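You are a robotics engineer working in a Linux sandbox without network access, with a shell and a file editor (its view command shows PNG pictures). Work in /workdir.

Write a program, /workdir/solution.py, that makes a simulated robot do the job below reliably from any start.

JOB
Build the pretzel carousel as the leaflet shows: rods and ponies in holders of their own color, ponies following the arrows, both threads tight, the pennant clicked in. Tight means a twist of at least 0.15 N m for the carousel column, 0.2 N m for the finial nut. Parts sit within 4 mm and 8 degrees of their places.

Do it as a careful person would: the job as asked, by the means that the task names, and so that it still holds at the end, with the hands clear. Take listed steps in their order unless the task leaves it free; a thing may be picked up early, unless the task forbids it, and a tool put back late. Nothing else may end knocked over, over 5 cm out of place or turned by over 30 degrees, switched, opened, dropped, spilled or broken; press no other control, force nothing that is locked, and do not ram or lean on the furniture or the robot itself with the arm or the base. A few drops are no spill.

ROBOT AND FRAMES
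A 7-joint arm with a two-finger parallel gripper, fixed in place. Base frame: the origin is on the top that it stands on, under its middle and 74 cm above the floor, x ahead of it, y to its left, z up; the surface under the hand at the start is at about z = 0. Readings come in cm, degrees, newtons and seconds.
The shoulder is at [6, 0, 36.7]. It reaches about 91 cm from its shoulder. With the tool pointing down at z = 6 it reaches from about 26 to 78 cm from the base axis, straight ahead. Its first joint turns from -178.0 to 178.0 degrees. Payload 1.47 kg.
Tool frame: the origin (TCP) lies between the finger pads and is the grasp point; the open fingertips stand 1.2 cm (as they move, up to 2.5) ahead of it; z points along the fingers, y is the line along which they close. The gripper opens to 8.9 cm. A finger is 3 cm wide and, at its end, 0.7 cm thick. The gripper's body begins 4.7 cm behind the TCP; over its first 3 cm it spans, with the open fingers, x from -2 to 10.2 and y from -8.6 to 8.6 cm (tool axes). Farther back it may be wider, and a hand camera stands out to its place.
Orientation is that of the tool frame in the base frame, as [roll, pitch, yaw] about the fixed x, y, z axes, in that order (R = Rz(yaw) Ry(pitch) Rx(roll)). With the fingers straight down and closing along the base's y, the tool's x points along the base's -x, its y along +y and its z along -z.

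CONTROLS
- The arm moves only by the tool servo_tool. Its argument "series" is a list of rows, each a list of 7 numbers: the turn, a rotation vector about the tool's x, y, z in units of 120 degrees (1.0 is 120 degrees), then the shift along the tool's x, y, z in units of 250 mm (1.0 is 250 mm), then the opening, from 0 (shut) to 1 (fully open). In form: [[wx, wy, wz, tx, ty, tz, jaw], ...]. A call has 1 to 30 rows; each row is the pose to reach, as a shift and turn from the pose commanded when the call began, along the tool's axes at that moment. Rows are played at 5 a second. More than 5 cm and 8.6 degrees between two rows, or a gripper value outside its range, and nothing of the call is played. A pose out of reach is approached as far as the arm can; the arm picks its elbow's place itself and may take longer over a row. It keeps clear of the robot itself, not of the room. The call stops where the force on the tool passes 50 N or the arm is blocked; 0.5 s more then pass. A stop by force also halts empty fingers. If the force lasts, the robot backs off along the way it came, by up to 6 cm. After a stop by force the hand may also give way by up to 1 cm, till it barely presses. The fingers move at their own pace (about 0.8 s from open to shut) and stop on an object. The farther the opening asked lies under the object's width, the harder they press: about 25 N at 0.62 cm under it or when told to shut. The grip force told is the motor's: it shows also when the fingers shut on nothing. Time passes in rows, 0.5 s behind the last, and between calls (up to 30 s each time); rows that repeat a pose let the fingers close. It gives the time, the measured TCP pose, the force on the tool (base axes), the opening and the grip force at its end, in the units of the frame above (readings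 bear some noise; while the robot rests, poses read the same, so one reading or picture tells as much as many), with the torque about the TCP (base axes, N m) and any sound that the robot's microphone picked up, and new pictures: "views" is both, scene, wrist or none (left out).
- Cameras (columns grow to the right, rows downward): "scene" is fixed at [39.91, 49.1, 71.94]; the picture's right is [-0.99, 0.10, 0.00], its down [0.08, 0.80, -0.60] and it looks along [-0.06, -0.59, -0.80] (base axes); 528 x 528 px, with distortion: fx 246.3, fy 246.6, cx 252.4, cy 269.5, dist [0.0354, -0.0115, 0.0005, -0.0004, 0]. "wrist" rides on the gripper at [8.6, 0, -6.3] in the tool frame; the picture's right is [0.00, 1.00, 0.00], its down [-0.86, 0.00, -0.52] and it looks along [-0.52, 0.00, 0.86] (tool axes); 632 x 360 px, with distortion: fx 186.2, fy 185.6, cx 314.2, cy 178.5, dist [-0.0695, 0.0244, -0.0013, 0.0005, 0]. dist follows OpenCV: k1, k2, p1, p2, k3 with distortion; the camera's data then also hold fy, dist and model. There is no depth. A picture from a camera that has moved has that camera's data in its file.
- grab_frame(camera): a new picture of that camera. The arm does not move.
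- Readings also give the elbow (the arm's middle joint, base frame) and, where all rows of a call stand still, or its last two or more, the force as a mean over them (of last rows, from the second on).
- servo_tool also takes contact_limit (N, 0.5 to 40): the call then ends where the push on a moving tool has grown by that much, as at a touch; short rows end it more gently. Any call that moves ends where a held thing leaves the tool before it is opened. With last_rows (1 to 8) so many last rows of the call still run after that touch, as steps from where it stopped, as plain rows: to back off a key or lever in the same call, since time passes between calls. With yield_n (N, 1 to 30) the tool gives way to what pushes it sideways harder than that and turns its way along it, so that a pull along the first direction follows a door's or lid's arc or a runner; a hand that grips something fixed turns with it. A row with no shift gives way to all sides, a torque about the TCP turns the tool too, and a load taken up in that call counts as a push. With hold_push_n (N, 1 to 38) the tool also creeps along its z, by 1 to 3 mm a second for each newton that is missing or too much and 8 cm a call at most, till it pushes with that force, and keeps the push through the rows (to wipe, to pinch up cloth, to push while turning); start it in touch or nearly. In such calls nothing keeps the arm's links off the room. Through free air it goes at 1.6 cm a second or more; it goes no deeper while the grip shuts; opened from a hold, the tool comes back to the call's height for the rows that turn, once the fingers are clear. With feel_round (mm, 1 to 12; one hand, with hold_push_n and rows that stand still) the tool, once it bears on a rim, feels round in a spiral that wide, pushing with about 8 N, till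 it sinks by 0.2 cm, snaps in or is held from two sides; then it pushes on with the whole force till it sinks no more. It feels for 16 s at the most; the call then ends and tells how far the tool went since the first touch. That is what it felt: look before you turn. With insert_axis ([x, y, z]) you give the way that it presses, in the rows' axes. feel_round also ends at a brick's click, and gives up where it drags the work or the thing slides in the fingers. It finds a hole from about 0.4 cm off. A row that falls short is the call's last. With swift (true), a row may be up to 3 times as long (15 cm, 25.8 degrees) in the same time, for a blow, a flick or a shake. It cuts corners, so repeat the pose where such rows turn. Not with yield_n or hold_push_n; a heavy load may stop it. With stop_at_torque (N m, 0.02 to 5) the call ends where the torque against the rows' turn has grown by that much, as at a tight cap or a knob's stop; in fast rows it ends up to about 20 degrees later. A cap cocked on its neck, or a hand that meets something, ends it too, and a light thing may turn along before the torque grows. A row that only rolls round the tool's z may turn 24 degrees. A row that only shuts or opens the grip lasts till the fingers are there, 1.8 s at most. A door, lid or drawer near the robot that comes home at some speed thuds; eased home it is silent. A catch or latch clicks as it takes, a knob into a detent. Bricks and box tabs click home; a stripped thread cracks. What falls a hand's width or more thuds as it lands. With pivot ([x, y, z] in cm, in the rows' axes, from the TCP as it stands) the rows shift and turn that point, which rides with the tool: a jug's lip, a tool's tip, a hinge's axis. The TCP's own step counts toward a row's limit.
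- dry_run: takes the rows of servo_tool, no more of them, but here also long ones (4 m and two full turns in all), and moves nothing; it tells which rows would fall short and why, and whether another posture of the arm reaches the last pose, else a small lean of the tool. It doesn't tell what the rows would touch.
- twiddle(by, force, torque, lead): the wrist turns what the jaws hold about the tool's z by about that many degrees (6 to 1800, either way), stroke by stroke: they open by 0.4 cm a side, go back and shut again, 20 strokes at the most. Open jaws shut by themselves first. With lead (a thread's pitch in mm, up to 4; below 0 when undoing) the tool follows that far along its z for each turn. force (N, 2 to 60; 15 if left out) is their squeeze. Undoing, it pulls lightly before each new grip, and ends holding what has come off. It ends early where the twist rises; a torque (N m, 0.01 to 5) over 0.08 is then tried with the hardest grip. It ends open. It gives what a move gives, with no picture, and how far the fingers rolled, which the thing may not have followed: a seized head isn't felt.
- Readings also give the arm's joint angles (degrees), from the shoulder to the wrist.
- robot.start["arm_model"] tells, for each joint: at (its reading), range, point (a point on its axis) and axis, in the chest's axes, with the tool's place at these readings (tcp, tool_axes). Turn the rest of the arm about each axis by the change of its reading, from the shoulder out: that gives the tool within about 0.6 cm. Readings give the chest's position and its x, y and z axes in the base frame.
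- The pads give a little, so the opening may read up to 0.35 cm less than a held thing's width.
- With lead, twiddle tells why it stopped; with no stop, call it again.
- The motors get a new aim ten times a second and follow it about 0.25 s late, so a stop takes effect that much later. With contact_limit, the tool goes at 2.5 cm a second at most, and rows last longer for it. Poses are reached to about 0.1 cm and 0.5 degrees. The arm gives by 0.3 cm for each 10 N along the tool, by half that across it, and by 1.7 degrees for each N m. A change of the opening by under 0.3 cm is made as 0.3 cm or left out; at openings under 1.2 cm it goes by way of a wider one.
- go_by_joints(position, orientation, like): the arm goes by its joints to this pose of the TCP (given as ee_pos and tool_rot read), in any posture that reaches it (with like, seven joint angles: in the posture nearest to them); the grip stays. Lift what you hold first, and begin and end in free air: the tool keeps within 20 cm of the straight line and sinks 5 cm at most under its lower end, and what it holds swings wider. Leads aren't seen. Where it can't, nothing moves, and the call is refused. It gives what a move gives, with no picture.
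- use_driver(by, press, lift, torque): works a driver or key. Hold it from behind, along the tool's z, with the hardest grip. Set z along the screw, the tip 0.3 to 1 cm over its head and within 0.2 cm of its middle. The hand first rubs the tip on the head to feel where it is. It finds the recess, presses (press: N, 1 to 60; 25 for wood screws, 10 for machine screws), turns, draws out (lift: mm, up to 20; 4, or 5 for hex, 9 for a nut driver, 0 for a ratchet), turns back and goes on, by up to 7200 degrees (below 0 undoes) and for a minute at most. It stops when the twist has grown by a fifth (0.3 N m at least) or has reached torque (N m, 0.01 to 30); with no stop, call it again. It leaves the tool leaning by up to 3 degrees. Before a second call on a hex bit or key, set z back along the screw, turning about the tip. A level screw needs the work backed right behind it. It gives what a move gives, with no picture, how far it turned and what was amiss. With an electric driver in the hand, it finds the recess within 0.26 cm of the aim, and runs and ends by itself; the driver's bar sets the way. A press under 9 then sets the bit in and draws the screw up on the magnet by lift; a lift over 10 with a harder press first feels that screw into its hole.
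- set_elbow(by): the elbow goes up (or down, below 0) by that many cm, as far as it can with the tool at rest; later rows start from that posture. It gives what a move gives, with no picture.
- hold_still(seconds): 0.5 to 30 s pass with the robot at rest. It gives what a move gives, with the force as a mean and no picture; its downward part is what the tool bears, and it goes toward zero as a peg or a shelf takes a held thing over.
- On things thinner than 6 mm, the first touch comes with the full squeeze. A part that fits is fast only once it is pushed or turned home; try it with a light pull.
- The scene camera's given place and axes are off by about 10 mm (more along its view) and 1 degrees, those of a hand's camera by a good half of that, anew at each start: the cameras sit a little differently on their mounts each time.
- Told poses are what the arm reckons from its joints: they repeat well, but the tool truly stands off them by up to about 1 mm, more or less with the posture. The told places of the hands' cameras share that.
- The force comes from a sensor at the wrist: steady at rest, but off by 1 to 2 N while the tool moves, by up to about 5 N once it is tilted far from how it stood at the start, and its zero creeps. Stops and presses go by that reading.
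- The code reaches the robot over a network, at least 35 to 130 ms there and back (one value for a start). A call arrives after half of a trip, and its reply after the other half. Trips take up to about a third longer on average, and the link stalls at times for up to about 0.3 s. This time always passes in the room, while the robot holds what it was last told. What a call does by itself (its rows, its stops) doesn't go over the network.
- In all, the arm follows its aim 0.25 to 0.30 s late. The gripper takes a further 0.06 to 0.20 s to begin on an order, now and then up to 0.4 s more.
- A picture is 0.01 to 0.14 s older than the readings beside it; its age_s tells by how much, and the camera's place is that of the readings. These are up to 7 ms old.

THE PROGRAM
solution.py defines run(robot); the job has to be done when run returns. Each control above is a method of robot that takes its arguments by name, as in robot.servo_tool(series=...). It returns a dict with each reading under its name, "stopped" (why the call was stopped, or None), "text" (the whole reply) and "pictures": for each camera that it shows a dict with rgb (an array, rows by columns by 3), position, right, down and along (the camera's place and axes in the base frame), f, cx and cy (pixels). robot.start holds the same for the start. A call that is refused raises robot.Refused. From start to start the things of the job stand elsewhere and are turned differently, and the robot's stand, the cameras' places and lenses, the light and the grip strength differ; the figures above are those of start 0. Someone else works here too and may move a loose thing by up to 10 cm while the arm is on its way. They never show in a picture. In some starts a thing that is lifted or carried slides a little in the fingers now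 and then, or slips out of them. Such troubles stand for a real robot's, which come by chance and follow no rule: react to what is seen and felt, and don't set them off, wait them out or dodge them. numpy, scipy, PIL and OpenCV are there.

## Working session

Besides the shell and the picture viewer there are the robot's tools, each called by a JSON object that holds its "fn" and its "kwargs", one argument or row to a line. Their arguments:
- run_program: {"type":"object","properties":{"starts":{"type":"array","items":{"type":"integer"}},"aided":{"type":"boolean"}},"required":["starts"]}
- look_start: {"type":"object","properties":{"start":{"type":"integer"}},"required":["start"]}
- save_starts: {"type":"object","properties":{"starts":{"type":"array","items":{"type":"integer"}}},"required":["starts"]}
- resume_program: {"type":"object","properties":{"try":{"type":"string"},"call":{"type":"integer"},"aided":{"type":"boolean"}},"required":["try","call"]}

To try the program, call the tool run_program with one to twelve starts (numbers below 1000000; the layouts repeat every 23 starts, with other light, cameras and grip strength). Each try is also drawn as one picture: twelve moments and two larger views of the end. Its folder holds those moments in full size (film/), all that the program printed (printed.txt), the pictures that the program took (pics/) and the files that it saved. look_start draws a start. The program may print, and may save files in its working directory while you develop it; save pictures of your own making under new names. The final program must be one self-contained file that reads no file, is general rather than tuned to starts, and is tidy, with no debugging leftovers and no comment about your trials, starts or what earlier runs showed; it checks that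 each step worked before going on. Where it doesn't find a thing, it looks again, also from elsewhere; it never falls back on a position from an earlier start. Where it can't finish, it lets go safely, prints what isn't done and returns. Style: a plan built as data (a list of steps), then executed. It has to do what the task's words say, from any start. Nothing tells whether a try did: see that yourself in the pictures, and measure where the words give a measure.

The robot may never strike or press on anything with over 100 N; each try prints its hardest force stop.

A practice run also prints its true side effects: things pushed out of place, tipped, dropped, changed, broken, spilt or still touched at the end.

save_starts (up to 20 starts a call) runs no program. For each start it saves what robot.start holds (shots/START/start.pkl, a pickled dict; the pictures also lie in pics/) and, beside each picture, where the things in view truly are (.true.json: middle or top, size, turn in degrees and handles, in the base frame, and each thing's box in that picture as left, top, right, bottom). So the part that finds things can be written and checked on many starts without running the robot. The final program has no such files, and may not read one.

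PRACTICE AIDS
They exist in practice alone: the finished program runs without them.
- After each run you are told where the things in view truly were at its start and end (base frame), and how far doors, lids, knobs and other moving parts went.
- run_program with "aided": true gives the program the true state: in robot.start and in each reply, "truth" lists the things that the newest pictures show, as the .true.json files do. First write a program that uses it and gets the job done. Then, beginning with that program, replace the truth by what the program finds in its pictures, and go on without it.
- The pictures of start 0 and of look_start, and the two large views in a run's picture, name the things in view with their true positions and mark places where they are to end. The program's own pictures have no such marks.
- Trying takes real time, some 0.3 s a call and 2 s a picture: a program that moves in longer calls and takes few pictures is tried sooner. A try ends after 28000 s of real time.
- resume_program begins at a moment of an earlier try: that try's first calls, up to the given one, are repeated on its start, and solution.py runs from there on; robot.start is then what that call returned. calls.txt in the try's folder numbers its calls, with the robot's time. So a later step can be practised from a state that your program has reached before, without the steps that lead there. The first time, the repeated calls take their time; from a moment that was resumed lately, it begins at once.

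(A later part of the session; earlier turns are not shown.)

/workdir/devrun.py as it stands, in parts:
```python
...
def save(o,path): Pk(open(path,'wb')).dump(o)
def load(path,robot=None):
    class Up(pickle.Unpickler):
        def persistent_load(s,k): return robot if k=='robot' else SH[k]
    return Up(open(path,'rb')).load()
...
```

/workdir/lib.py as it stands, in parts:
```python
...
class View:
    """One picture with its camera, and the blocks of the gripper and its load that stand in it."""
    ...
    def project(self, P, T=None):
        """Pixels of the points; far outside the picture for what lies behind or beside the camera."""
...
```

View /workdir/runs/052_start1036/film.png

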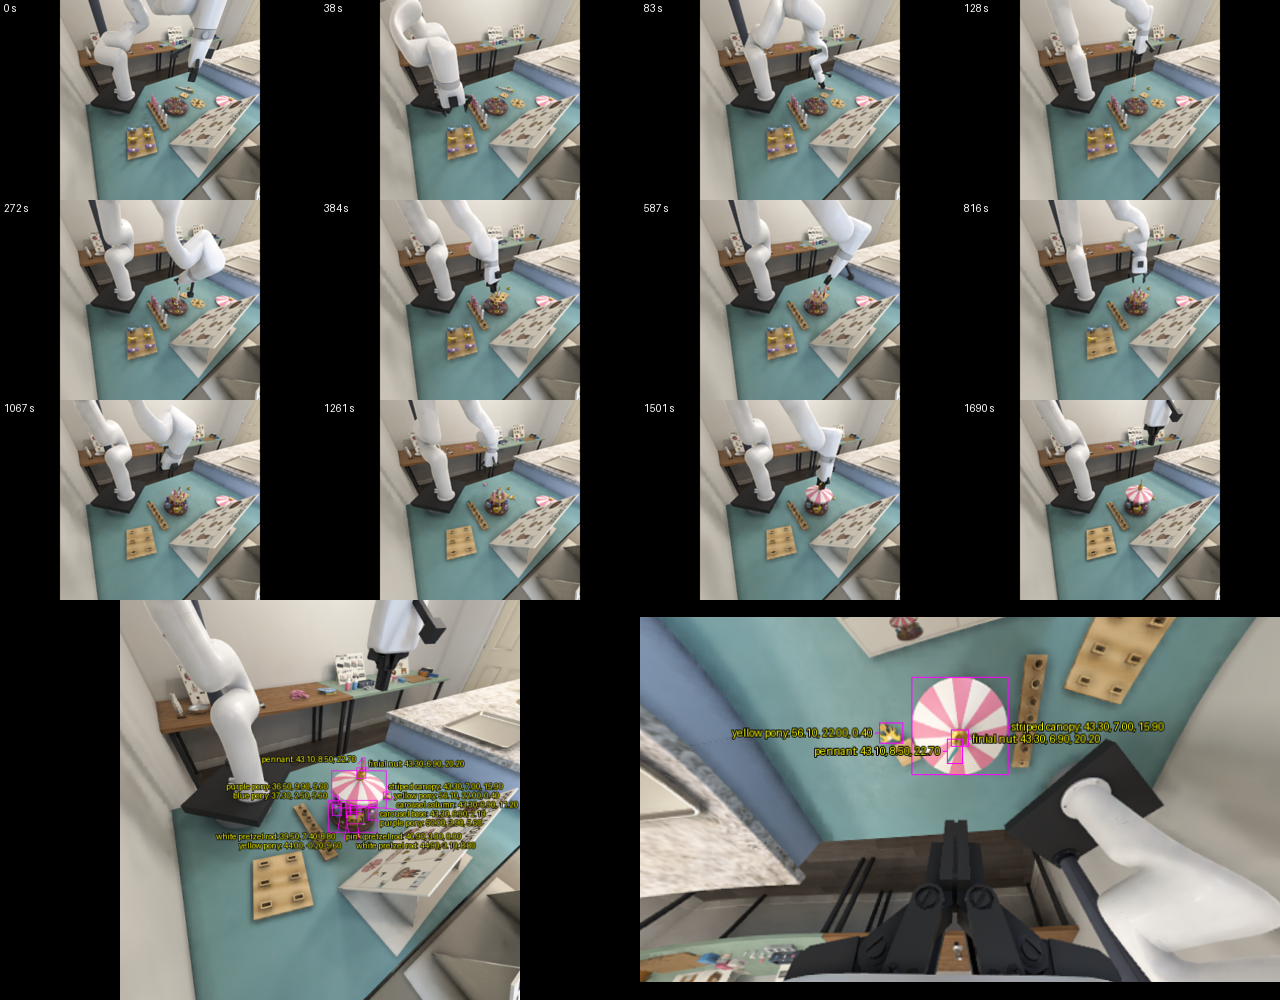

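```bash
cd /workdir && ls runs/052_start1036/pics | head -8; ls runs/052_start1036/film; sed -n 1,3p runs/052_start1036/calls.txt | cut -c1-200; awk 'NR>=380 && NR<=725' runs/052_start1036/calls.txt | cut -c1-110 | awk 'NR%12==0'; cat t_end.py
```

```text
000_scene.json
000_scene.png
000_wrist.json
000_wrist.png
003_wrist.json
003_wrist.png
006_wrist.json
006_wrist.png
00_0s.png
01_38s.png
02_83s.png
03_128s.png
04_272s.png
05_384s.png
06_587s.png
07_816s.png
08_1067s.png
09_1261s.png
10_1501s.png
11_1690s.png
1 1.2 s servo_tool
2 3.2 s go_by_joints
3 3.4 s grab_frame
391 891.5 s go_by_joints
403 916.0 s servo_tool
415 939.0 s go_by_joints
427 963.4 s grab_frame
439 987.5 s go_by_joints
451 1008.2 s servo_tool
463 1032.0 s go_by_joints
475 1056.4 s grab_frame
487 1080.0 s grab_frame
499 1112.7 s go_by_joints
511 1136.7 s grab_frame
523 1169.4 s go_by_joints
535 1204.4 s go_by_joints
547 1228.9 s grab_frame
559 1255.2 s servo_tool
571 1290.3 s servo_tool
583 1314.9 s servo_tool
595 1334.5 s servo_tool
607 1364.2 s servo_tool
619 1388.2 s go_by_joints
631 1407.6 s grab_frame
643 1430.6 s grab_frame
655 1593.0 s servo_tool
667 1608.2 s servo_tool
679 1631.0 s servo_tool
691 1649.8 s servo_tool
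703 1664.1 s servo_tool
715 1677.8 s servo_tool
# t_end.py run starts... : the four look-over pictures of each try, cropped round the base
import sys,glob,json,re
import numpy as np, cv2
from PIL import Image
from lib import View
run=sys.argv[1]; rows=[]
for a in sys.argv[2:]:
    st,x,y=a.split(','); B=np.array([float(x),float(y),6.0]); d='runs/%s_start%s'%(run,st); good=[]
    for f in sorted(glob.glob(d+'/pics/*_wrist.json'),key=lambda f:int(f.split('/')[-1].split('_')[0])):
        p=json.load(open(f)); r=B-p['position']; dist=np.linalg.norm(r)
        if abs(dist-28)<0.7 and r@p['along']/dist>0.9995: good.append((f,p))
    ims=[]
    for f,p in good[-4:][::2]:
        p['rgb']=np.array(Image.open(f[:-4]+'png').convert('RGB')); u,v=View(p).project(B[None]-[0,0,1.5])[0].astype(int)
        ims.append(cv2.resize(p['rgb'][v-75:v+75,u-75:u+75],(330,330),interpolation=cv2.INTER_CUBIC))
    while len(ims)<2: ims.append(np.zeros((330,330,3),np.uint8))
    im=np.concatenate(ims,1); cv2.putText(im,st,(4,20),0,0.7,(255,255,0),2); rows.append(im)
if len(rows)%2: rows.append(rows[0]*0)
Image.fromarray(np.concatenate([np.concatenate(rows[i:i+2],1) for i in range(0,len(rows),2)],0)).save('v/a.png')
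```

```bash
cd /workdir && cat > t_spot.py <<'E'
# t_spot.py run_start x,y,z from to [half]: crops of all wrist pictures round a point
import sys,glob,json
import numpy as np, cv2
from PIL import Image
from lib import View
d='runs/%s_start%s'%tuple(sys.argv[1].split(':')); P=np.array([float(v) for v in sys.argv[2].split(',')]); a,b=int(sys.argv[3]),int(sys.argv[4])
half=float(sys.argv[5]) if len(sys.argv)>5 else 6
S=int(sys.argv[6]) if len(sys.argv)>6 else 200
ims=[]
for f in sorted(glob.glob(d+'/pics/*_wrist.json'),key=lambda f:int(f.split('/')[-1].split('_')[0])):
    n=int(f.split('/')[-1].split('_')[0])
    if not a<=n<=b: continue
    p=json.load(open(f)); p['rgb']=np.array(Image.open(f[:-4]+'png').convert('RGB'))
    z=(P-p['position'])@p['along']
    if z<3: continue
    u,v=View(p).project(P[None])[0]
    if not(0<u<632 and 0<v<360): continue
    h=half*186/z
    M=np.array([[S/2/h,0,S/2-u*S/2/h],[0,S/2/h,S/2-v*S/2/h]])
    im=cv2.warpAffine(p['rgb'],M,(S,S),flags=cv2.INTER_CUBIC); cv2.putText(im,str(n),(4,16),0,0.5,(255,255,0),1); ims.append(im)
k=1400//S
while len(ims)%k: ims.append(ims[0]*0)
Image.fromarray(np.concatenate([np.concatenate(ims[i:i+k],1) for i in range(0,len(ims),k)],0)).save('v/a.png'); print(len(ims))
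E
python3 t_spot.py 052:1036 42.6,14.3,5 395 615 7 175
```

```text
56
```

View /workdir/v/a.png

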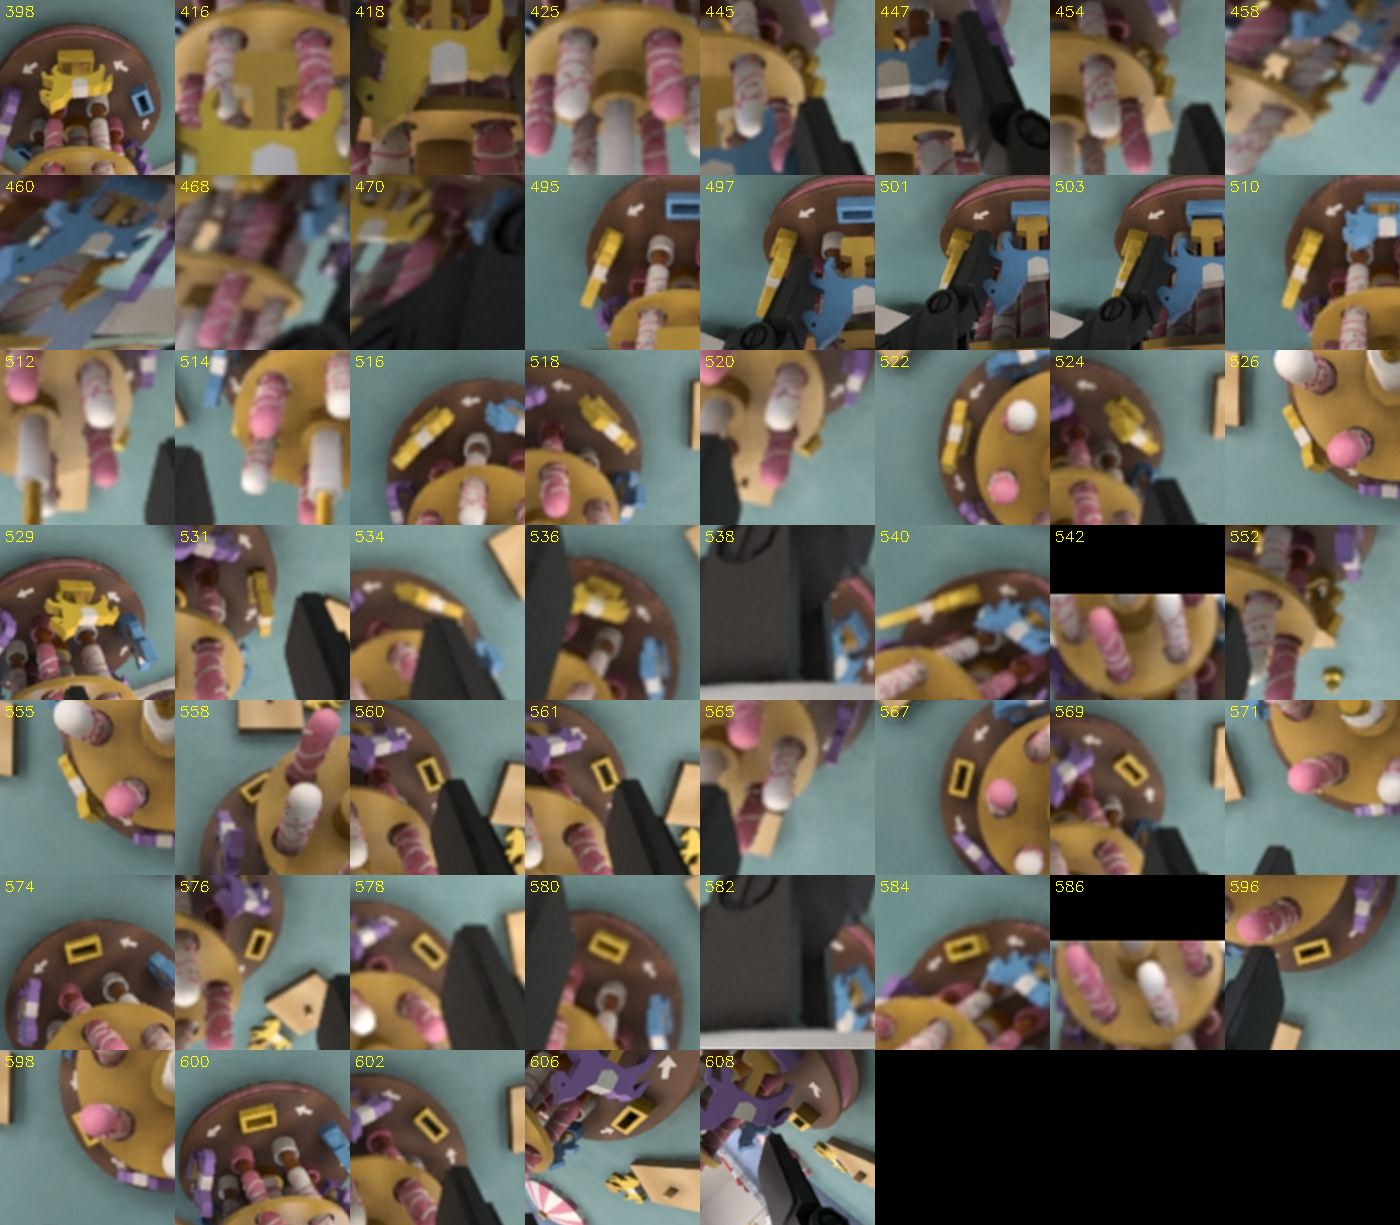

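```bash
cd /workdir && awk 'NR>=505 && NR<=632' runs/052_start1036/calls.txt | cut -c1-60 | paste - - - - | column -t -s$'\t'; python3 - <<'E'
import json,glob
for n in (512,514,516,518,520,522,524,526,529,531,534,536,538,540,542,544,547,549,552,555,558,560,561,565,567,569,571,574):
    try: p=json.load(open('runs/052_start1036/pics/%d_wrist.json'%n))
    except: continue
    print(n,[round(v,1) for v in p['position']],[round(v,2) for v in p['along']],[round(v,2) for v in p['right']])
E
cat src/l_eyes* src/k_mover*
```

```text
512 [35.7, -5.8, 30.2] [0.26, 0.45, -0.86] [-0.87, 0.5, -0.0]
514 [54.1, -2.4, 30.2] [-0.4, 0.33, -0.86] [-0.64, -0.77, -0.0]
516 [50.1, 19.4, 30.1] [-0.26, -0.45, -0.86] [0.86, -0.5, 0.0]
518 [31.7, 16.1, 30.1] [0.4, -0.33, -0.86] [0.65, 0.76, 0.0]
520 [33.4, -5.0, 29.9] [0.09, 0.51, -0.86] [-0.98, 0.18, -0.0]
522 [43.2, 12.0, 32.9] [-0.26, -0.1, -0.96] [0.34, -0.94, -0.0]
524 [24.7, 18.6, 29.9] [0.4, -0.33, -0.85] [0.64, 0.77, -0.0]
526 [41.4, 7.4, 26.1] [-0.26, 0.1, -0.96] [-0.34, -0.94, 0.0]
529 [33.1, 24.4, 20.5] [0.12, -0.71, -0.7] [0.98, 0.18, -0.0]
531 [24.9, 9.3, 23.9] [0.52, 0.0, -0.86] [0.0, 1.0, 0.0]
534 [30.8, 12.8, 38.2] [-0.0, -0.0, -1.0] [0.87, 0.5, -0.0]
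536 [42.4, 28.6, 38.2] [-0.0, -0.01, -1.0] [0.87, 0.5, -0.01]
538 [57.7, 44.1, 38.1] [-0.0, -0.0, -1.0] [0.98, 0.17, -0.0]
540 [71.3, 18.6, 38.2] [-0.0, -0.0, -1.0] [0.98, -0.17, -0.0]
542 [45.9, -18.1, 38.1] [-0.0, -0.01, -1.0] [0.98, -0.17, -0.0]
544 [24.3, -39.0, 38.1] [-0.0, 0.0, -1.0] [-0.34, -0.94, -0.0]
547 [11.7, -18.1, 32.6] [-0.49, -0.17, -0.85] [0.34, -0.94, -0.01]
552 [27.9, -4.4, 21.1] [0.36, 0.62, -0.69] [-0.87, 0.5, 0.0]
555 [41.6, 7.3, 27.0] [-0.26, 0.1, -0.96] [-0.34, -0.94, -0.0]
558 [33.1, 4.8, 27.2] [0.12, 0.21, -0.97] [0.87, -0.5, -0.0]
560 [30.0, 11.4, 27.0] [0.26, -0.1, -0.96] [0.34, 0.94, -0.0]
561 [30.0, 11.4, 27.0] [0.26, -0.1, -0.96] [0.34, 0.94, -0.0]
565 [33.5, -5.0, 29.9] [0.09, 0.51, -0.86] [-0.98, 0.17, 0.0]
567 [43.2, 12.1, 32.8] [-0.27, -0.09, -0.96] [0.34, -0.94, -0.01]
569 [24.7, 18.6, 29.9] [0.4, -0.33, -0.86] [0.64, 0.77, 0.01]
571 [42.9, 6.1, 28.6] [-0.22, 0.18, -0.96] [-0.64, -0.77, 0.0]
574 [40.1, 20.6, 26.4] [-0.09, -0.51, -0.85] [0.98, -0.17, -0.0]
# ---------------------------------------------------------------- looking and finding

ON_THE_TABLE = (1, 1, 0, 0, 0, 5)
NEARLY_KNOWN = (0.4, 0.4, 0.1, 0, 0, 2)
IN_A_HOLDER = (0.25, 0.25, 0.05, 0.2, 0.2, 1.5)
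IN_A_ROUND_HOLDER = (0.25, 0.25, 0.05, 0.2, 0.2, 10)
LEANING = (0.2, 0.2, 0.1, 3, 3, 3)
SPINNING = (0.1, 0.1, 0.05, 0, 0, 4)
ANY_WAY = (0.6, 0.6, 0.6, 15, 15, 15)
SLIDING = (0, 0, 0.3, 0, 0, 0)
SLIDING_AND_ROCKING = (0.02, 0.15, 0.3, 4, 0.5, 0)
SLIDING_AND_ROLLING = (0.15, 0.15, 0.4, 4, 5, 0)

# How a thing may have moved in the fingers, the likeliest first: drop, pitch, roll, the spread of the fit and a handicap.
SLIPS = dict.fromkeys((BASE, GUIDE, CANOPY, NUT), [(drop, 0, 0, SLIDING, 0.1 * bool(drop)) for drop in (0, 0.5, 1, -0.5)])
SLIPS[PONY] = [(drop, pitch, 0, SLIDING_AND_ROCKING, 0.1 * bool(drop or pitch))
               for drop, pitch in itertools.product((0, 0.5, -0.6), (0, 6, 12, 18))]
SLIPS[PONY] += [(drop, pitch, roll, SLIDING_AND_ROLLING, 0.18)
                for roll, drop, pitch in itertools.product((0, 12, -12, 25, -25, 38, -38), (0, 0.6, -0.9), (0, 10))]
WIDE_SEARCH = (9, 7, 4, 2.5, 1.5)

# Rounds of a search: the sides to look from (none: all over the table), the distance and the lean of the camera,
# how many of the earlier views are kept, how far the search reaches and how convincing its result has to be.
SEARCH_ROUNDS = [((-120, 0, 120), 28, -5, 0, 20, 0.7), ((-60, 60, 180), 21, -15, 3, 30, 0.55),
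                 ((), 38, 0, 0, 200, 0.7), ((-135, -45, 45, 135), 22, -15, 0, 15, 0.45)]
PONY_HEAD = [(1.3, 0, 4.9), (1.6, 0, 5.3), (2.0, 0, 5.0), (1.0, 0, 4.8)]
ARROW_BARBS = [(0.2, -0.32, 0), (0.2, 0.32, 0), (0.35, -0.25, 0), (0.35, 0.25, 0)]


class Eyes:
    """Takes pictures with the hand's camera and keeps the scene in step with them."""

    def __init__(self, mover):
        self.mover, self.arm, self.motion, self.scene = mover, mover.arm, mover.motion, mover.scene
        self.mount = np.eye(4)

    def look(self):
        return View(self.arm.picture(), self.mount, hand_blocks(self.arm.width).moved(self.arm.T), bulk(self.arm.guests))

    def views_of(self, target, distance, side=None, lean=-31):
        """A picture of a point from a free place near the wished one, in a list that is empty where there is none."""
        load = bulk(self.arm.guests).moved(inv(self.arm.T))
        aims = [CAMERA_PLACE + distance * (CAMERA_LOOK + (0, aside, 0)) / math.hypot(1, aside) for aside in (0, 0.9, -0.9)]
        aims = aims[1:] if load.hides(CAMERA_PLACE, np.array(aims[:1]), 0.2)[0] else aims[:1]
        choices = list(itertools.product(range(0, 360, 20), (-60, -45, -31, -15, 0, 15), aims))
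        goals = [hand_pose(target, s, t) @ frame(-aim) for s, t, aim in choices]
        options = [(0.5 * strain + abs(t - lean) / 15 + norm(q - self.arm.joints) / 80
                    + (0 if side is None else abs(wrap(s - side)) / 15), goal, q)
                   for (s, t, _), goal, postures in zip(choices, goals, self.motion.postures(goals))
                   for strain, q in postures]
        hiders = STAND + bulk(thing for thing in self.scene.others() if thing.shape is LEAFLET)
        places = ((goal, q) for _, goal, q in sorted(options, key=first)
                  if not hiders.hides(apply(goal, CAMERA_PLACE), target[None])[0])
        return [self.look()] if self.mover.go_to_any(places) else []

    def survey(self, columns, rows, distance):
        """Pictures that together cover the table."""
        shoulder = self.motion.kin.shoulder * (1, 1, 0)
        spots = [apply(self.scene.table.T, (x, y, 0)) - shoulder for x in columns for y in rows]
        spots = [shoulder + d * np.clip(norm(d), 28, 68) / norm(d) for d in spots]
        views = []
        while spots:
            spots.sort(key=lambda spot: -norm(spot - self.arm.T[:3, 3]))
            views += self.views_of(spots.pop(), distance)
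        return views

    def chart(self, views):
        return Chart(self.scene.table, views, STAND + bulk(t for t in self.scene.others() if t.shape is LEAFLET))

    def taken(self, thing):
        return cylinder(11, 0, 8) + bulk(self.scene.others(thing.family()))

    def find(self, thing, chart):
        """Puts a thing where the chart's views show it best; tells how convincing that is, from 0 to 1."""
        results, rest = [], thing.rest
        for score, pose in chart.search(thing, rest, self.taken(thing)):
            fit = Fit(thing.put(pose), self.scene, ON_THE_TABLE)
            adjust([fit], chart.views, WIDE_SEARCH)
            results.append((score * fit.match, min(score, 1.15 * fit.match), thing.T))
        _, conviction, pose = max(results, key=first)
        thing.put(pose, rest=rest)
        return conviction

    def sees(self, thing, views, spread, least=0.42, focus=None):
        """Fits a thing to the views; tells whether it is there, or gives None where too little of it would show."""
        before, fit = thing.local, Fit(thing, self.scene, spread, focus=focus)
        adjust([fit], views, (6, 4, 2.5, 1.5))
        there, shows = bool(fit.match > least), fit.count >= (40 if thing.shape in CARRIERS else 12)
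        if thing.colour:
            there &= bool(agreement(*thing.painted(thing.shape.spots)[0], views, fit.hiders) > 0.2)
        thing.local = shifted(thing.local, (before - thing.local)[2, 3] * UP) if there and shows else before
        return there if shows else None

    def pick_out(self, thing, views, spread):
        """A slim outline may catch on the wrong side of its thing: moves it aside where the fit is clearly better from there."""
        def outcome(aside):
            thing.local = shifted(before, aside * across)
            return self.conviction(thing, views, spread) - 0.15 * bool(aside)

        before, across = thing.local, views[0].T[:3, 0] @ thing.host.T[:3, :3]
        thing.local = shifted(before, max((0, 0.45, -0.45), key=outcome) * across)

    def track(self, thing, views, focus=None):
        """Keeps a thing's pose in step with the views."""
        thing = thing.root() if thing.fast else thing
        stands = thing.host and thing.rest == "upright"
        spread = (IN_A_ROUND_HOLDER if thing.seat.turns is ROUND else IN_A_HOLDER) if stands else NEARLY_KNOWN
        if stands and thing.shape in SLIM:
            self.pick_out(thing, views, spread)
        if self.sees(thing, views, spread, 0.3 if thing.shape in CARRIERS else 0.42, focus) is False:
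            raise Missing(thing)

    def track_in_hand(self, thing, views):
        """Notes how the held thing has slid in the fingers, and how a pony has turned. Slim things show too little
        of that, and so does a thing that is seen end on."""
        start, waist = thing.T, frame((0, 0, 3.3))
        about = frame((start @ waist)[:3, 3], rot("z", heading(self.arm.T[:3, 1]) - 90))
        results, sight = [(0.35, start)], apply(inv(start @ waist), views[0].eye)
        for drop, pitch, roll, spread, handicap in SLIPS.get(thing.shape, ())[:None if norm(sight[:2]) > 1.5 else 1]:
            turned = start @ waist @ frame(R=rot("y", -pitch) @ rot("x", roll)) @ inv(waist)
            thing.local = inv(self.arm.T) @ shifted(turned, -drop * UP)
            fit = Fit(thing, self.scene, spread, about)
            adjust([fit], views, (4, 2.5, 1.5))
            results.append((fit.match - handicap - (fit.count < 12), thing.T))
            if max(results, key=first)[0] > 0.85 - handicap:
                break
        T = max(results, key=first)[1]
        slid = ((start - T) @ waist)[2, 3]
        thing.local = inv(self.arm.T) @ shifted(T, slid * (abs(slid) < 0.35) * UP)

    def hole_offset(self, seat, views):
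        """How far the hole in a seat's guide stands to the side of the seat."""
        if not seat.guide:
            return np.zeros(3)
        self.sees(seat.guide, views, SPINNING)
        return min(apply(seat.guide.T, GUIDE_HOLES) - seat_pose(seat)[:3, 3], key=norm) * (1, 1, 0)

    def conviction(self, thing, views, spread):
        """Fits a thing to the views; tells how well its outline and its colours then agree with them, from 0 to 1."""
        fit = Fit(thing, self.scene, spread)
        adjust([fit], views, (6, 4, 3, 2, 1.5))
        colours = [agreement(colour, P, views, fit.hiders) for colour, P in thing.painted(thing.shape.body + thing.marks)]
        return fit.match * fit.count / (fit.count + 15) * min(1, 0.3 + np.mean(colours))

    def guesses(self, thing, views, seats, spot, reach):
        """Poses that a thing may have within reach of a spot, each with the spread of its fit and a weight."""
        last, shape, chart = thing.T, thing.shape, self.chart(views)
        for seat in (seat for seat in seats if norm(seat_pose(seat)[:3, 3] - spot) < reach + 10):
            turns = seat.turns if len(seat.turns) < 3 else range(0, 360 // len(shape.turns), 20)
            yield from ((seat_pose(seat, turn), LEANING, 1.1) for turn in turns)
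        for rest in shape.rests:
            for _, pose in chart.search(thing.put(last), rest, self.taken(thing), spot, reach):
                yield pose, ON_THE_TABLE, 0.85 if shape in CARRIERS and turn_between(pose, last) > 90 else 1.1
        yield last, ON_THE_TABLE if shape in CARRIERS else ANY_WAY, 1.0
        if shape not in CARRIERS:
            places = chart.places[::2, ::2].reshape(-1, 3)
            places = places[np.linalg.norm((places - spot)[:, :2], axis=1) < reach]
            places, around = np.concatenate([places + z * UP for z in np.arange(0.5, 18)]), self.scene.others([thing])
            places = places[np.abs((self.scene.table.top + bulk(around)).nearest(places) - 2) < 2.5]
            for pose in tumbled_poses(thing, views, [other for other in around if other.shape not in CARRIERS], places):
                yield pose, ANY_WAY, 1.0

    def likeliest(self, thing, views, seats, spot, reach):
        """The most convincing pose of a thing, with its conviction."""
        with in_thought([thing]):
            return max(((weight * self.conviction(thing.put(pose), views, spread), thing.T)
                        for pose, spread, weight in self.guesses(thing, views, seats, spot, reach)), key=first)

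    def locate(self, thing, seats):
        """Looks for a thing that may have moved, going on from the likeliest place so far till it is convincing."""
        seats = self.scene.vacant([seat for seat in (*seats, *thing.berths) if seat], thing)
        if thing.held:
            below, fall = self.scene.obstacles(), (shifted(thing.T, -z * UP) for z in np.arange(0, thing.T[2, 3] + 10, 0.5))
            thing.put(next((T for T in fall if below.gap(moved_balls(T, thing.shape.balls)) < 0.3), thing.T), rest=thing.rest)
        spot, views, best = apply(thing.T, thing.shape.balls[:, :3]).mean(axis=0), [], (0, None)
        for sides, distance, lean, kept, reach, enough in SEARCH_ROUNDS:
            views = views[:kept]
            for side in heading(spot - self.motion.kin.shoulder) + np.array(sides):
                views += self.views_of(spot, distance + 6 * (thing.shape in CARRIERS), side, lean)
            views += [] if sides else self.survey((-45, -15, 15, 45), (-18, 18), distance)
            found = self.likeliest(thing, views, seats, spot, reach) if len(views) > 1 else (0, None)
            best = max(best, found, key=first)
            if best[0] > enough:
                return thing.lay(best[1], seats)
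            if best[0] > 0.3 or (found[0] and not sides):
                spot = apply((best if sides else found)[1], thing.shape.balls[:, :3]).mean(axis=0)
        raise Missing(thing)

    def take_stock(self, kit):
        """Finds every thing of the kit, looking again from other places while one is missing."""
        self.arm.slide(shifted(self.arm.T, max(0, TALLEST + 8 - self.arm.T[2, 3]) * UP))
        views = []
        for columns, rows, distance in (((-33, 0, 33), (-15, 15), 46), ((-45, -15, 15, 45), (-25, 0, 25), 50)):
            views += self.survey(columns, rows, distance)
            self.scene.table, self.scene.things, missing = Table(views), [], []
            chart = self.chart(views)
            self.find(kit.base, chart)
            self.mount = adjust([Fit(kit.base, self.scene, ON_THE_TABLE)], views, WIDE_SEARCH, self.mount)
            chart = self.chart(views)
            for thing in kit.loose:
                if self.find(thing, chart) < 0.5:
                    missing.append(thing)
                    continue
                self.scene.things += thing.family()
                chart = self.chart(views) if thing is kit.leaflet else chart
            if not missing:
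                break
        if set(missing) - {kit.peg_block}:
            raise Trouble("not found: " + ", ".join(map(str, missing)))
        self.scene.explored = True
        return views

    def study(self, kit, views):
        """Looks closely at the holders, so as to settle the camera's mount, all colours and all directions."""
        shoulder, close = self.motion.kin.shoulder, []
        for turn in (0, 40):
            outward = heading(kit.base.T[:3, 3] - shoulder)
            wishes = [(kit.base, (0, 0, BASE_TOP), 26, outward + s, -10) for s in (-120, -40, 40, 120)]
            wishes += [(kit.tray, (0, 0, 4), 27, yaw_of(kit.tray.T) + s, 10) for s in (-90, 90)]
            wishes += [(kit.rack, (0, 11.8, 4), 20, yaw_of(kit.rack.T) + 90, 0)]
            for thing, point, distance, side, lean in wishes:
                close += self.views_of(apply(thing.T, point), distance, side + turn, lean)
            self.mount = adjust([Fit(thing, self.scene, ON_THE_TABLE) for thing in (kit.base, kit.guide, kit.canopy)],
                                views + close, (4, 2.5, 1.5, 1.5), self.mount)
            adjust([Fit(thing, self.scene, ON_THE_TABLE) for thing in self.scene.things if not thing.host], views + close)
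            if close and self.read_colours(kit, views + close) & self.read_directions(kit, close):
                return
        raise Trouble("the colours or directions of the parts can't be made out")

    def read_colours(self, kit, views):
        """Names the colours of parts and holders; tells whether there is a holder for each part."""
        def colour_of(thing, P, colours):
            hiders = STAND + bulk(self.scene.others([thing]))
            return max(colours, key=lambda colour: agreement(colour, apply(thing.T, P), views, hiders))

        for part, colours in [(rod, ROD_COLOURS) for rod in kit.rods] + [(pony, PONY_COLOURS) for pony in kit.ponies]:
            part.colour = colour_of(part, part.shape.spots[0][1], colours)
        rims = [(apply(T, CUP_RIM), ROD_COLOURS) for T in CUPS] + [(apply(T, SLOT_RIM), PONY_COLOURS) for T in SLOTS]
        kit.base.marks = [(colour_of(kit.base, P, colours), P) for P, colours in rims]
        return sorted(part.colour for part in kit.rods + kit.ponies) == sorted(colour for colour, _ in kit.base.marks)

    def read_directions(self, kit, views):
        """Makes out which way the arrows, the ponies and the pennant point; tells whether all of it was plain."""
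        half_turn = flat(0, 0, 180)
        lightness = [tones_at(np.concatenate([apply(kit.base.T @ T @ turn, ARROW_BARBS) for T in ARROWS]), views, STAND)[:, 2]
                     for turn in (np.eye(4), half_turn)]
        margins = [np.mean(lightness[0]) - np.mean(lightness[1])]
        kit.ride = 0 if margins[0] > 0 else 180
        for pony in kit.ponies:
            hiders = STAND + bulk(self.scene.others([pony]))
            ahead, behind = (agreement(pony.colour, apply(T, PONY_HEAD), views, hiders) for T in (pony.T, pony.T @ half_turn))
            pony.local = pony.local if ahead > behind else pony.local @ half_turn
            margins.append(ahead - behind)
        pennant = kit.pennant
        hiders = STAND + bulk(self.scene.others([pennant, kit.rack]))
        cloth = apply(PENNANT_SAG, pennant.shape.spots[0][1])
        flags = {yaw: agreement("green", apply(seat_pose(pennant.seat, yaw), cloth), views, hiders)
                 for yaw in range(0, 360, 10)}
        yaw = max(flags, key=flags.get)
        pennant.local = pennant.seat.pose @ flat(0, 0, yaw) @ PENNANT_SAG
        return min(np.abs(margins)) > 0.08


# ---------------------------------------------------------------- travel

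CRUISE = 15.0
ESCAPES = 150


def lowest(T, balls):
    return (apply(T, balls[:, :3])[:, 2] - balls[:, 3]).min()


class Mover:
    """Takes the hand and its load through free air, over all loose things where it can."""

    def __init__(self, arm, motion, scene):
        self.arm, self.motion, self.scene = arm, motion, scene

    def riders(self):
        loads = [moved_balls(load.local, load.shape.balls) for load in self.arm.guests]
        return np.concatenate([hand_balls(round(self.arm.width, 1))] + loads)

    def fits(self, posture):
        return self.motion.spare(posture, padded(self.riders(), TRAVEL_MARGIN), self.scene.obstacles()) > 0.3

    def stops(self, goal, posture, escapes):
        """The postures to pass before the given one, or None where there is no way."""
        here, riders, blocks = self.arm.joints, self.riders(), self.scene.obstacles()
        floor = box(-200, 200, -200, 200, -1, min(CRUISE, lowest(self.arm.T, riders), lowest(goal, riders)) - TRAVEL_MARGIN)
        attempts = [(blocks + floor, 0), (blocks, 0)] + [(blocks, escapes)] * bool(escapes)
        route = next(filter(None, (self.motion.route(here, posture, riders, *terms) for terms in attempts)), None)
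        return route and [q for a, b in zip([here] + route, route) for q in self.motion.legs(a, b)][:-1]

    def go(self, goal, posture, escapes=ESCAPES):
        """Tells whether there was a way. Where the arm takes another posture than planned, the rest is planned anew."""
        for _ in range(4):
            stops = self.stops(goal, posture, escapes)
            if stops is None:
                break
            if all(self.swing(q) for q in stops):
                self.swing(posture, goal)
                return True
        return False

    def go_to_any(self, places, escapes=0):
        """Goes to the first of the places (tool pose, posture) that is free and has a way; tells whether one had."""
        free = (place for place in places if self.fits(place[1]))
        return any(self.go(*place, escapes) for place in itertools.islice(free, 4))

    def retreat(self):
        """Raises the hand well clear, as far as the arm readily can."""
        poses = [shifted(self.arm.T, z * UP) for z in range(2, 15, 2)]
        self.go_to_any(list(zip(poses, self.motion.along(self.arm.joints, poses)))[::-1])

    def swing(self, posture, goal=None, halvings=3):
        """Goes to a posture by the joints, in two halves where the robot refuses; tells whether it took that posture."""
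        try:
            self.arm.swing(self.motion.kin.forward(posture)[0] if goal is None else goal, posture)
        except Trouble:
            if not halvings:
                raise
            self.swing((self.arm.joints + posture) / 2, None, halvings - 1)
            self.swing(posture, goal, halvings - 1)
        if self.arm.reading["stopped"]:
            raise Trouble(f"the arm was stopped on its way: {self.arm.reading['stopped']}")
        return np.abs(self.arm.joints - posture).max() < 35

bash: column: command not found
```

```bash
cd /workdir && awk 'NR>=505 && NR<=632' runs/052_start1036/calls.txt | cut -c1-60 | paste - - - - - ; python3 t_spot.py 052:1036 36.6,9.9,5 505 640 7 200
```

```text
505 1127.1 s go_by_joints	506 1129.6 s go_by_joints	507 1129.7 s grab_frame	508 1133.2 s go_by_joints	509 1133.3 s grab_frame
510 1136.6 s go_by_joints	511 1136.7 s grab_frame	512 1146.7 s go_by_joints	513 1146.9 s grab_frame	514 1149.7 s go_by_joints
515 1151.9 s go_by_joints	516 1152.0 s grab_frame	517 1155.3 s go_by_joints	518 1155.4 s grab_frame	519 1165.5 s go_by_joints
520 1165.6 s grab_frame	521 1167.5 s go_by_joints	522 1167.6 s grab_frame	523 1169.4 s go_by_joints	524 1169.6 s grab_frame
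525 1172.1 s go_by_joints	526 1172.3 s grab_frame	527 1175.5 s go_by_joints	528 1175.6 s grab_frame	529 1178.5 s go_by_joints
530 1178.6 s grab_frame	531 1181.1 s go_by_joints	532 1182.7 s go_by_joints	533 1182.8 s grab_frame	534 1198.0 s go_by_joints
535 1204.4 s go_by_joints	536 1205.7 s go_by_joints	537 1205.8 s grab_frame	538 1208.8 s go_by_joints	539 1208.9 s grab_frame
540 1212.1 s go_by_joints	541 1212.3 s grab_frame	542 1215.5 s go_by_joints	543 1215.7 s grab_frame	544 1225.1 s servo_tool
545 1227.0 s go_by_joints	546 1228.8 s go_by_joints	547 1228.9 s grab_frame	548 1234.3 s servo_tool	549 1234.4 s grab_frame
550 1235.6 s servo_tool	551 1238.1 s servo_tool	552 1239.4 s servo_tool	553 1240.9 s servo_tool	554 1243.6 s servo_tool
555 1247.2 s go_by_joints	556 1250.7 s servo_tool	557 1251.8 s servo_tool	558 1253.1 s servo_tool	559 1255.2 s servo_tool
560 1261.0 s go_by_joints	561 1261.2 s grab_frame	562 1264.7 s go_by_joints	563 1264.9 s grab_frame	564 1268.3 s go_by_joints
565 1268.4 s grab_frame	566 1280.6 s servo_tool	567 1282.4 s go_by_joints	568 1282.5 s grab_frame	569 1288.2 s servo_tool
570 1288.4 s grab_frame	571 1290.3 s servo_tool	572 1291.8 s servo_tool	573 1293.1 s servo_tool	574 1294.2 s servo_tool
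575 1297.7 s servo_tool	576 1300.3 s go_by_joints	577 1302.6 s go_by_joints	578 1302.8 s grab_frame	579 1307.4 s servo_tool
580 1307.5 s grab_frame	581 1310.3 s servo_tool	582 1313.6 s servo_tool	583 1314.9 s servo_tool	584 1316.0 s servo_tool
585 1318.7 s servo_tool	586 1320.0 s servo_tool	587 1321.8 s go_by_joints	588 1323.2 s go_by_joints	589 1323.3 s grab_frame
590 1328.5 s servo_tool	591 1328.7 s grab_frame	592 1330.6 s servo_tool	593 1332.1 s servo_tool	594 1333.4 s servo_tool
595 1334.5 s servo_tool	596 1337.8 s servo_tool	597 1340.4 s go_by_joints	598 1344.3 s go_by_joints	599 1344.5 s grab_frame
600 1350.5 s servo_tool	601 1350.6 s grab_frame	602 1352.4 s servo_tool	603 1355.3 s servo_tool	604 1358.8 s servo_tool
605 1359.8 s servo_tool	606 1361.1 s servo_tool	607 1364.2 s servo_tool	608 1364.4 s grab_frame	609 1366.7 s servo_tool
610 1370.1 s go_by_joints	611 1370.3 s grab_frame	612 1376.0 s servo_tool	613 1376.1 s grab_frame	614 1378.1 s servo_tool
615 1379.6 s servo_tool	616 1380.9 s servo_tool	617 1382.0 s servo_tool	618 1385.5 s servo_tool	619 1388.2 s go_by_joints
620 1388.3 s grab_frame	621 1390.9 s go_by_joints	622 1391.0 s grab_frame	623 1393.0 s servo_tool	624 1393.2 s grab_frame
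625 1394.4 s servo_tool	626 1401.1 s servo_tool	627 1402.6 s servo_tool	628 1403.7 s servo_tool	629 1406.0 s servo_tool
630 1407.5 s servo_tool	631 1407.6 s grab_frame	632 1408.9 s servo_tool		
49
```

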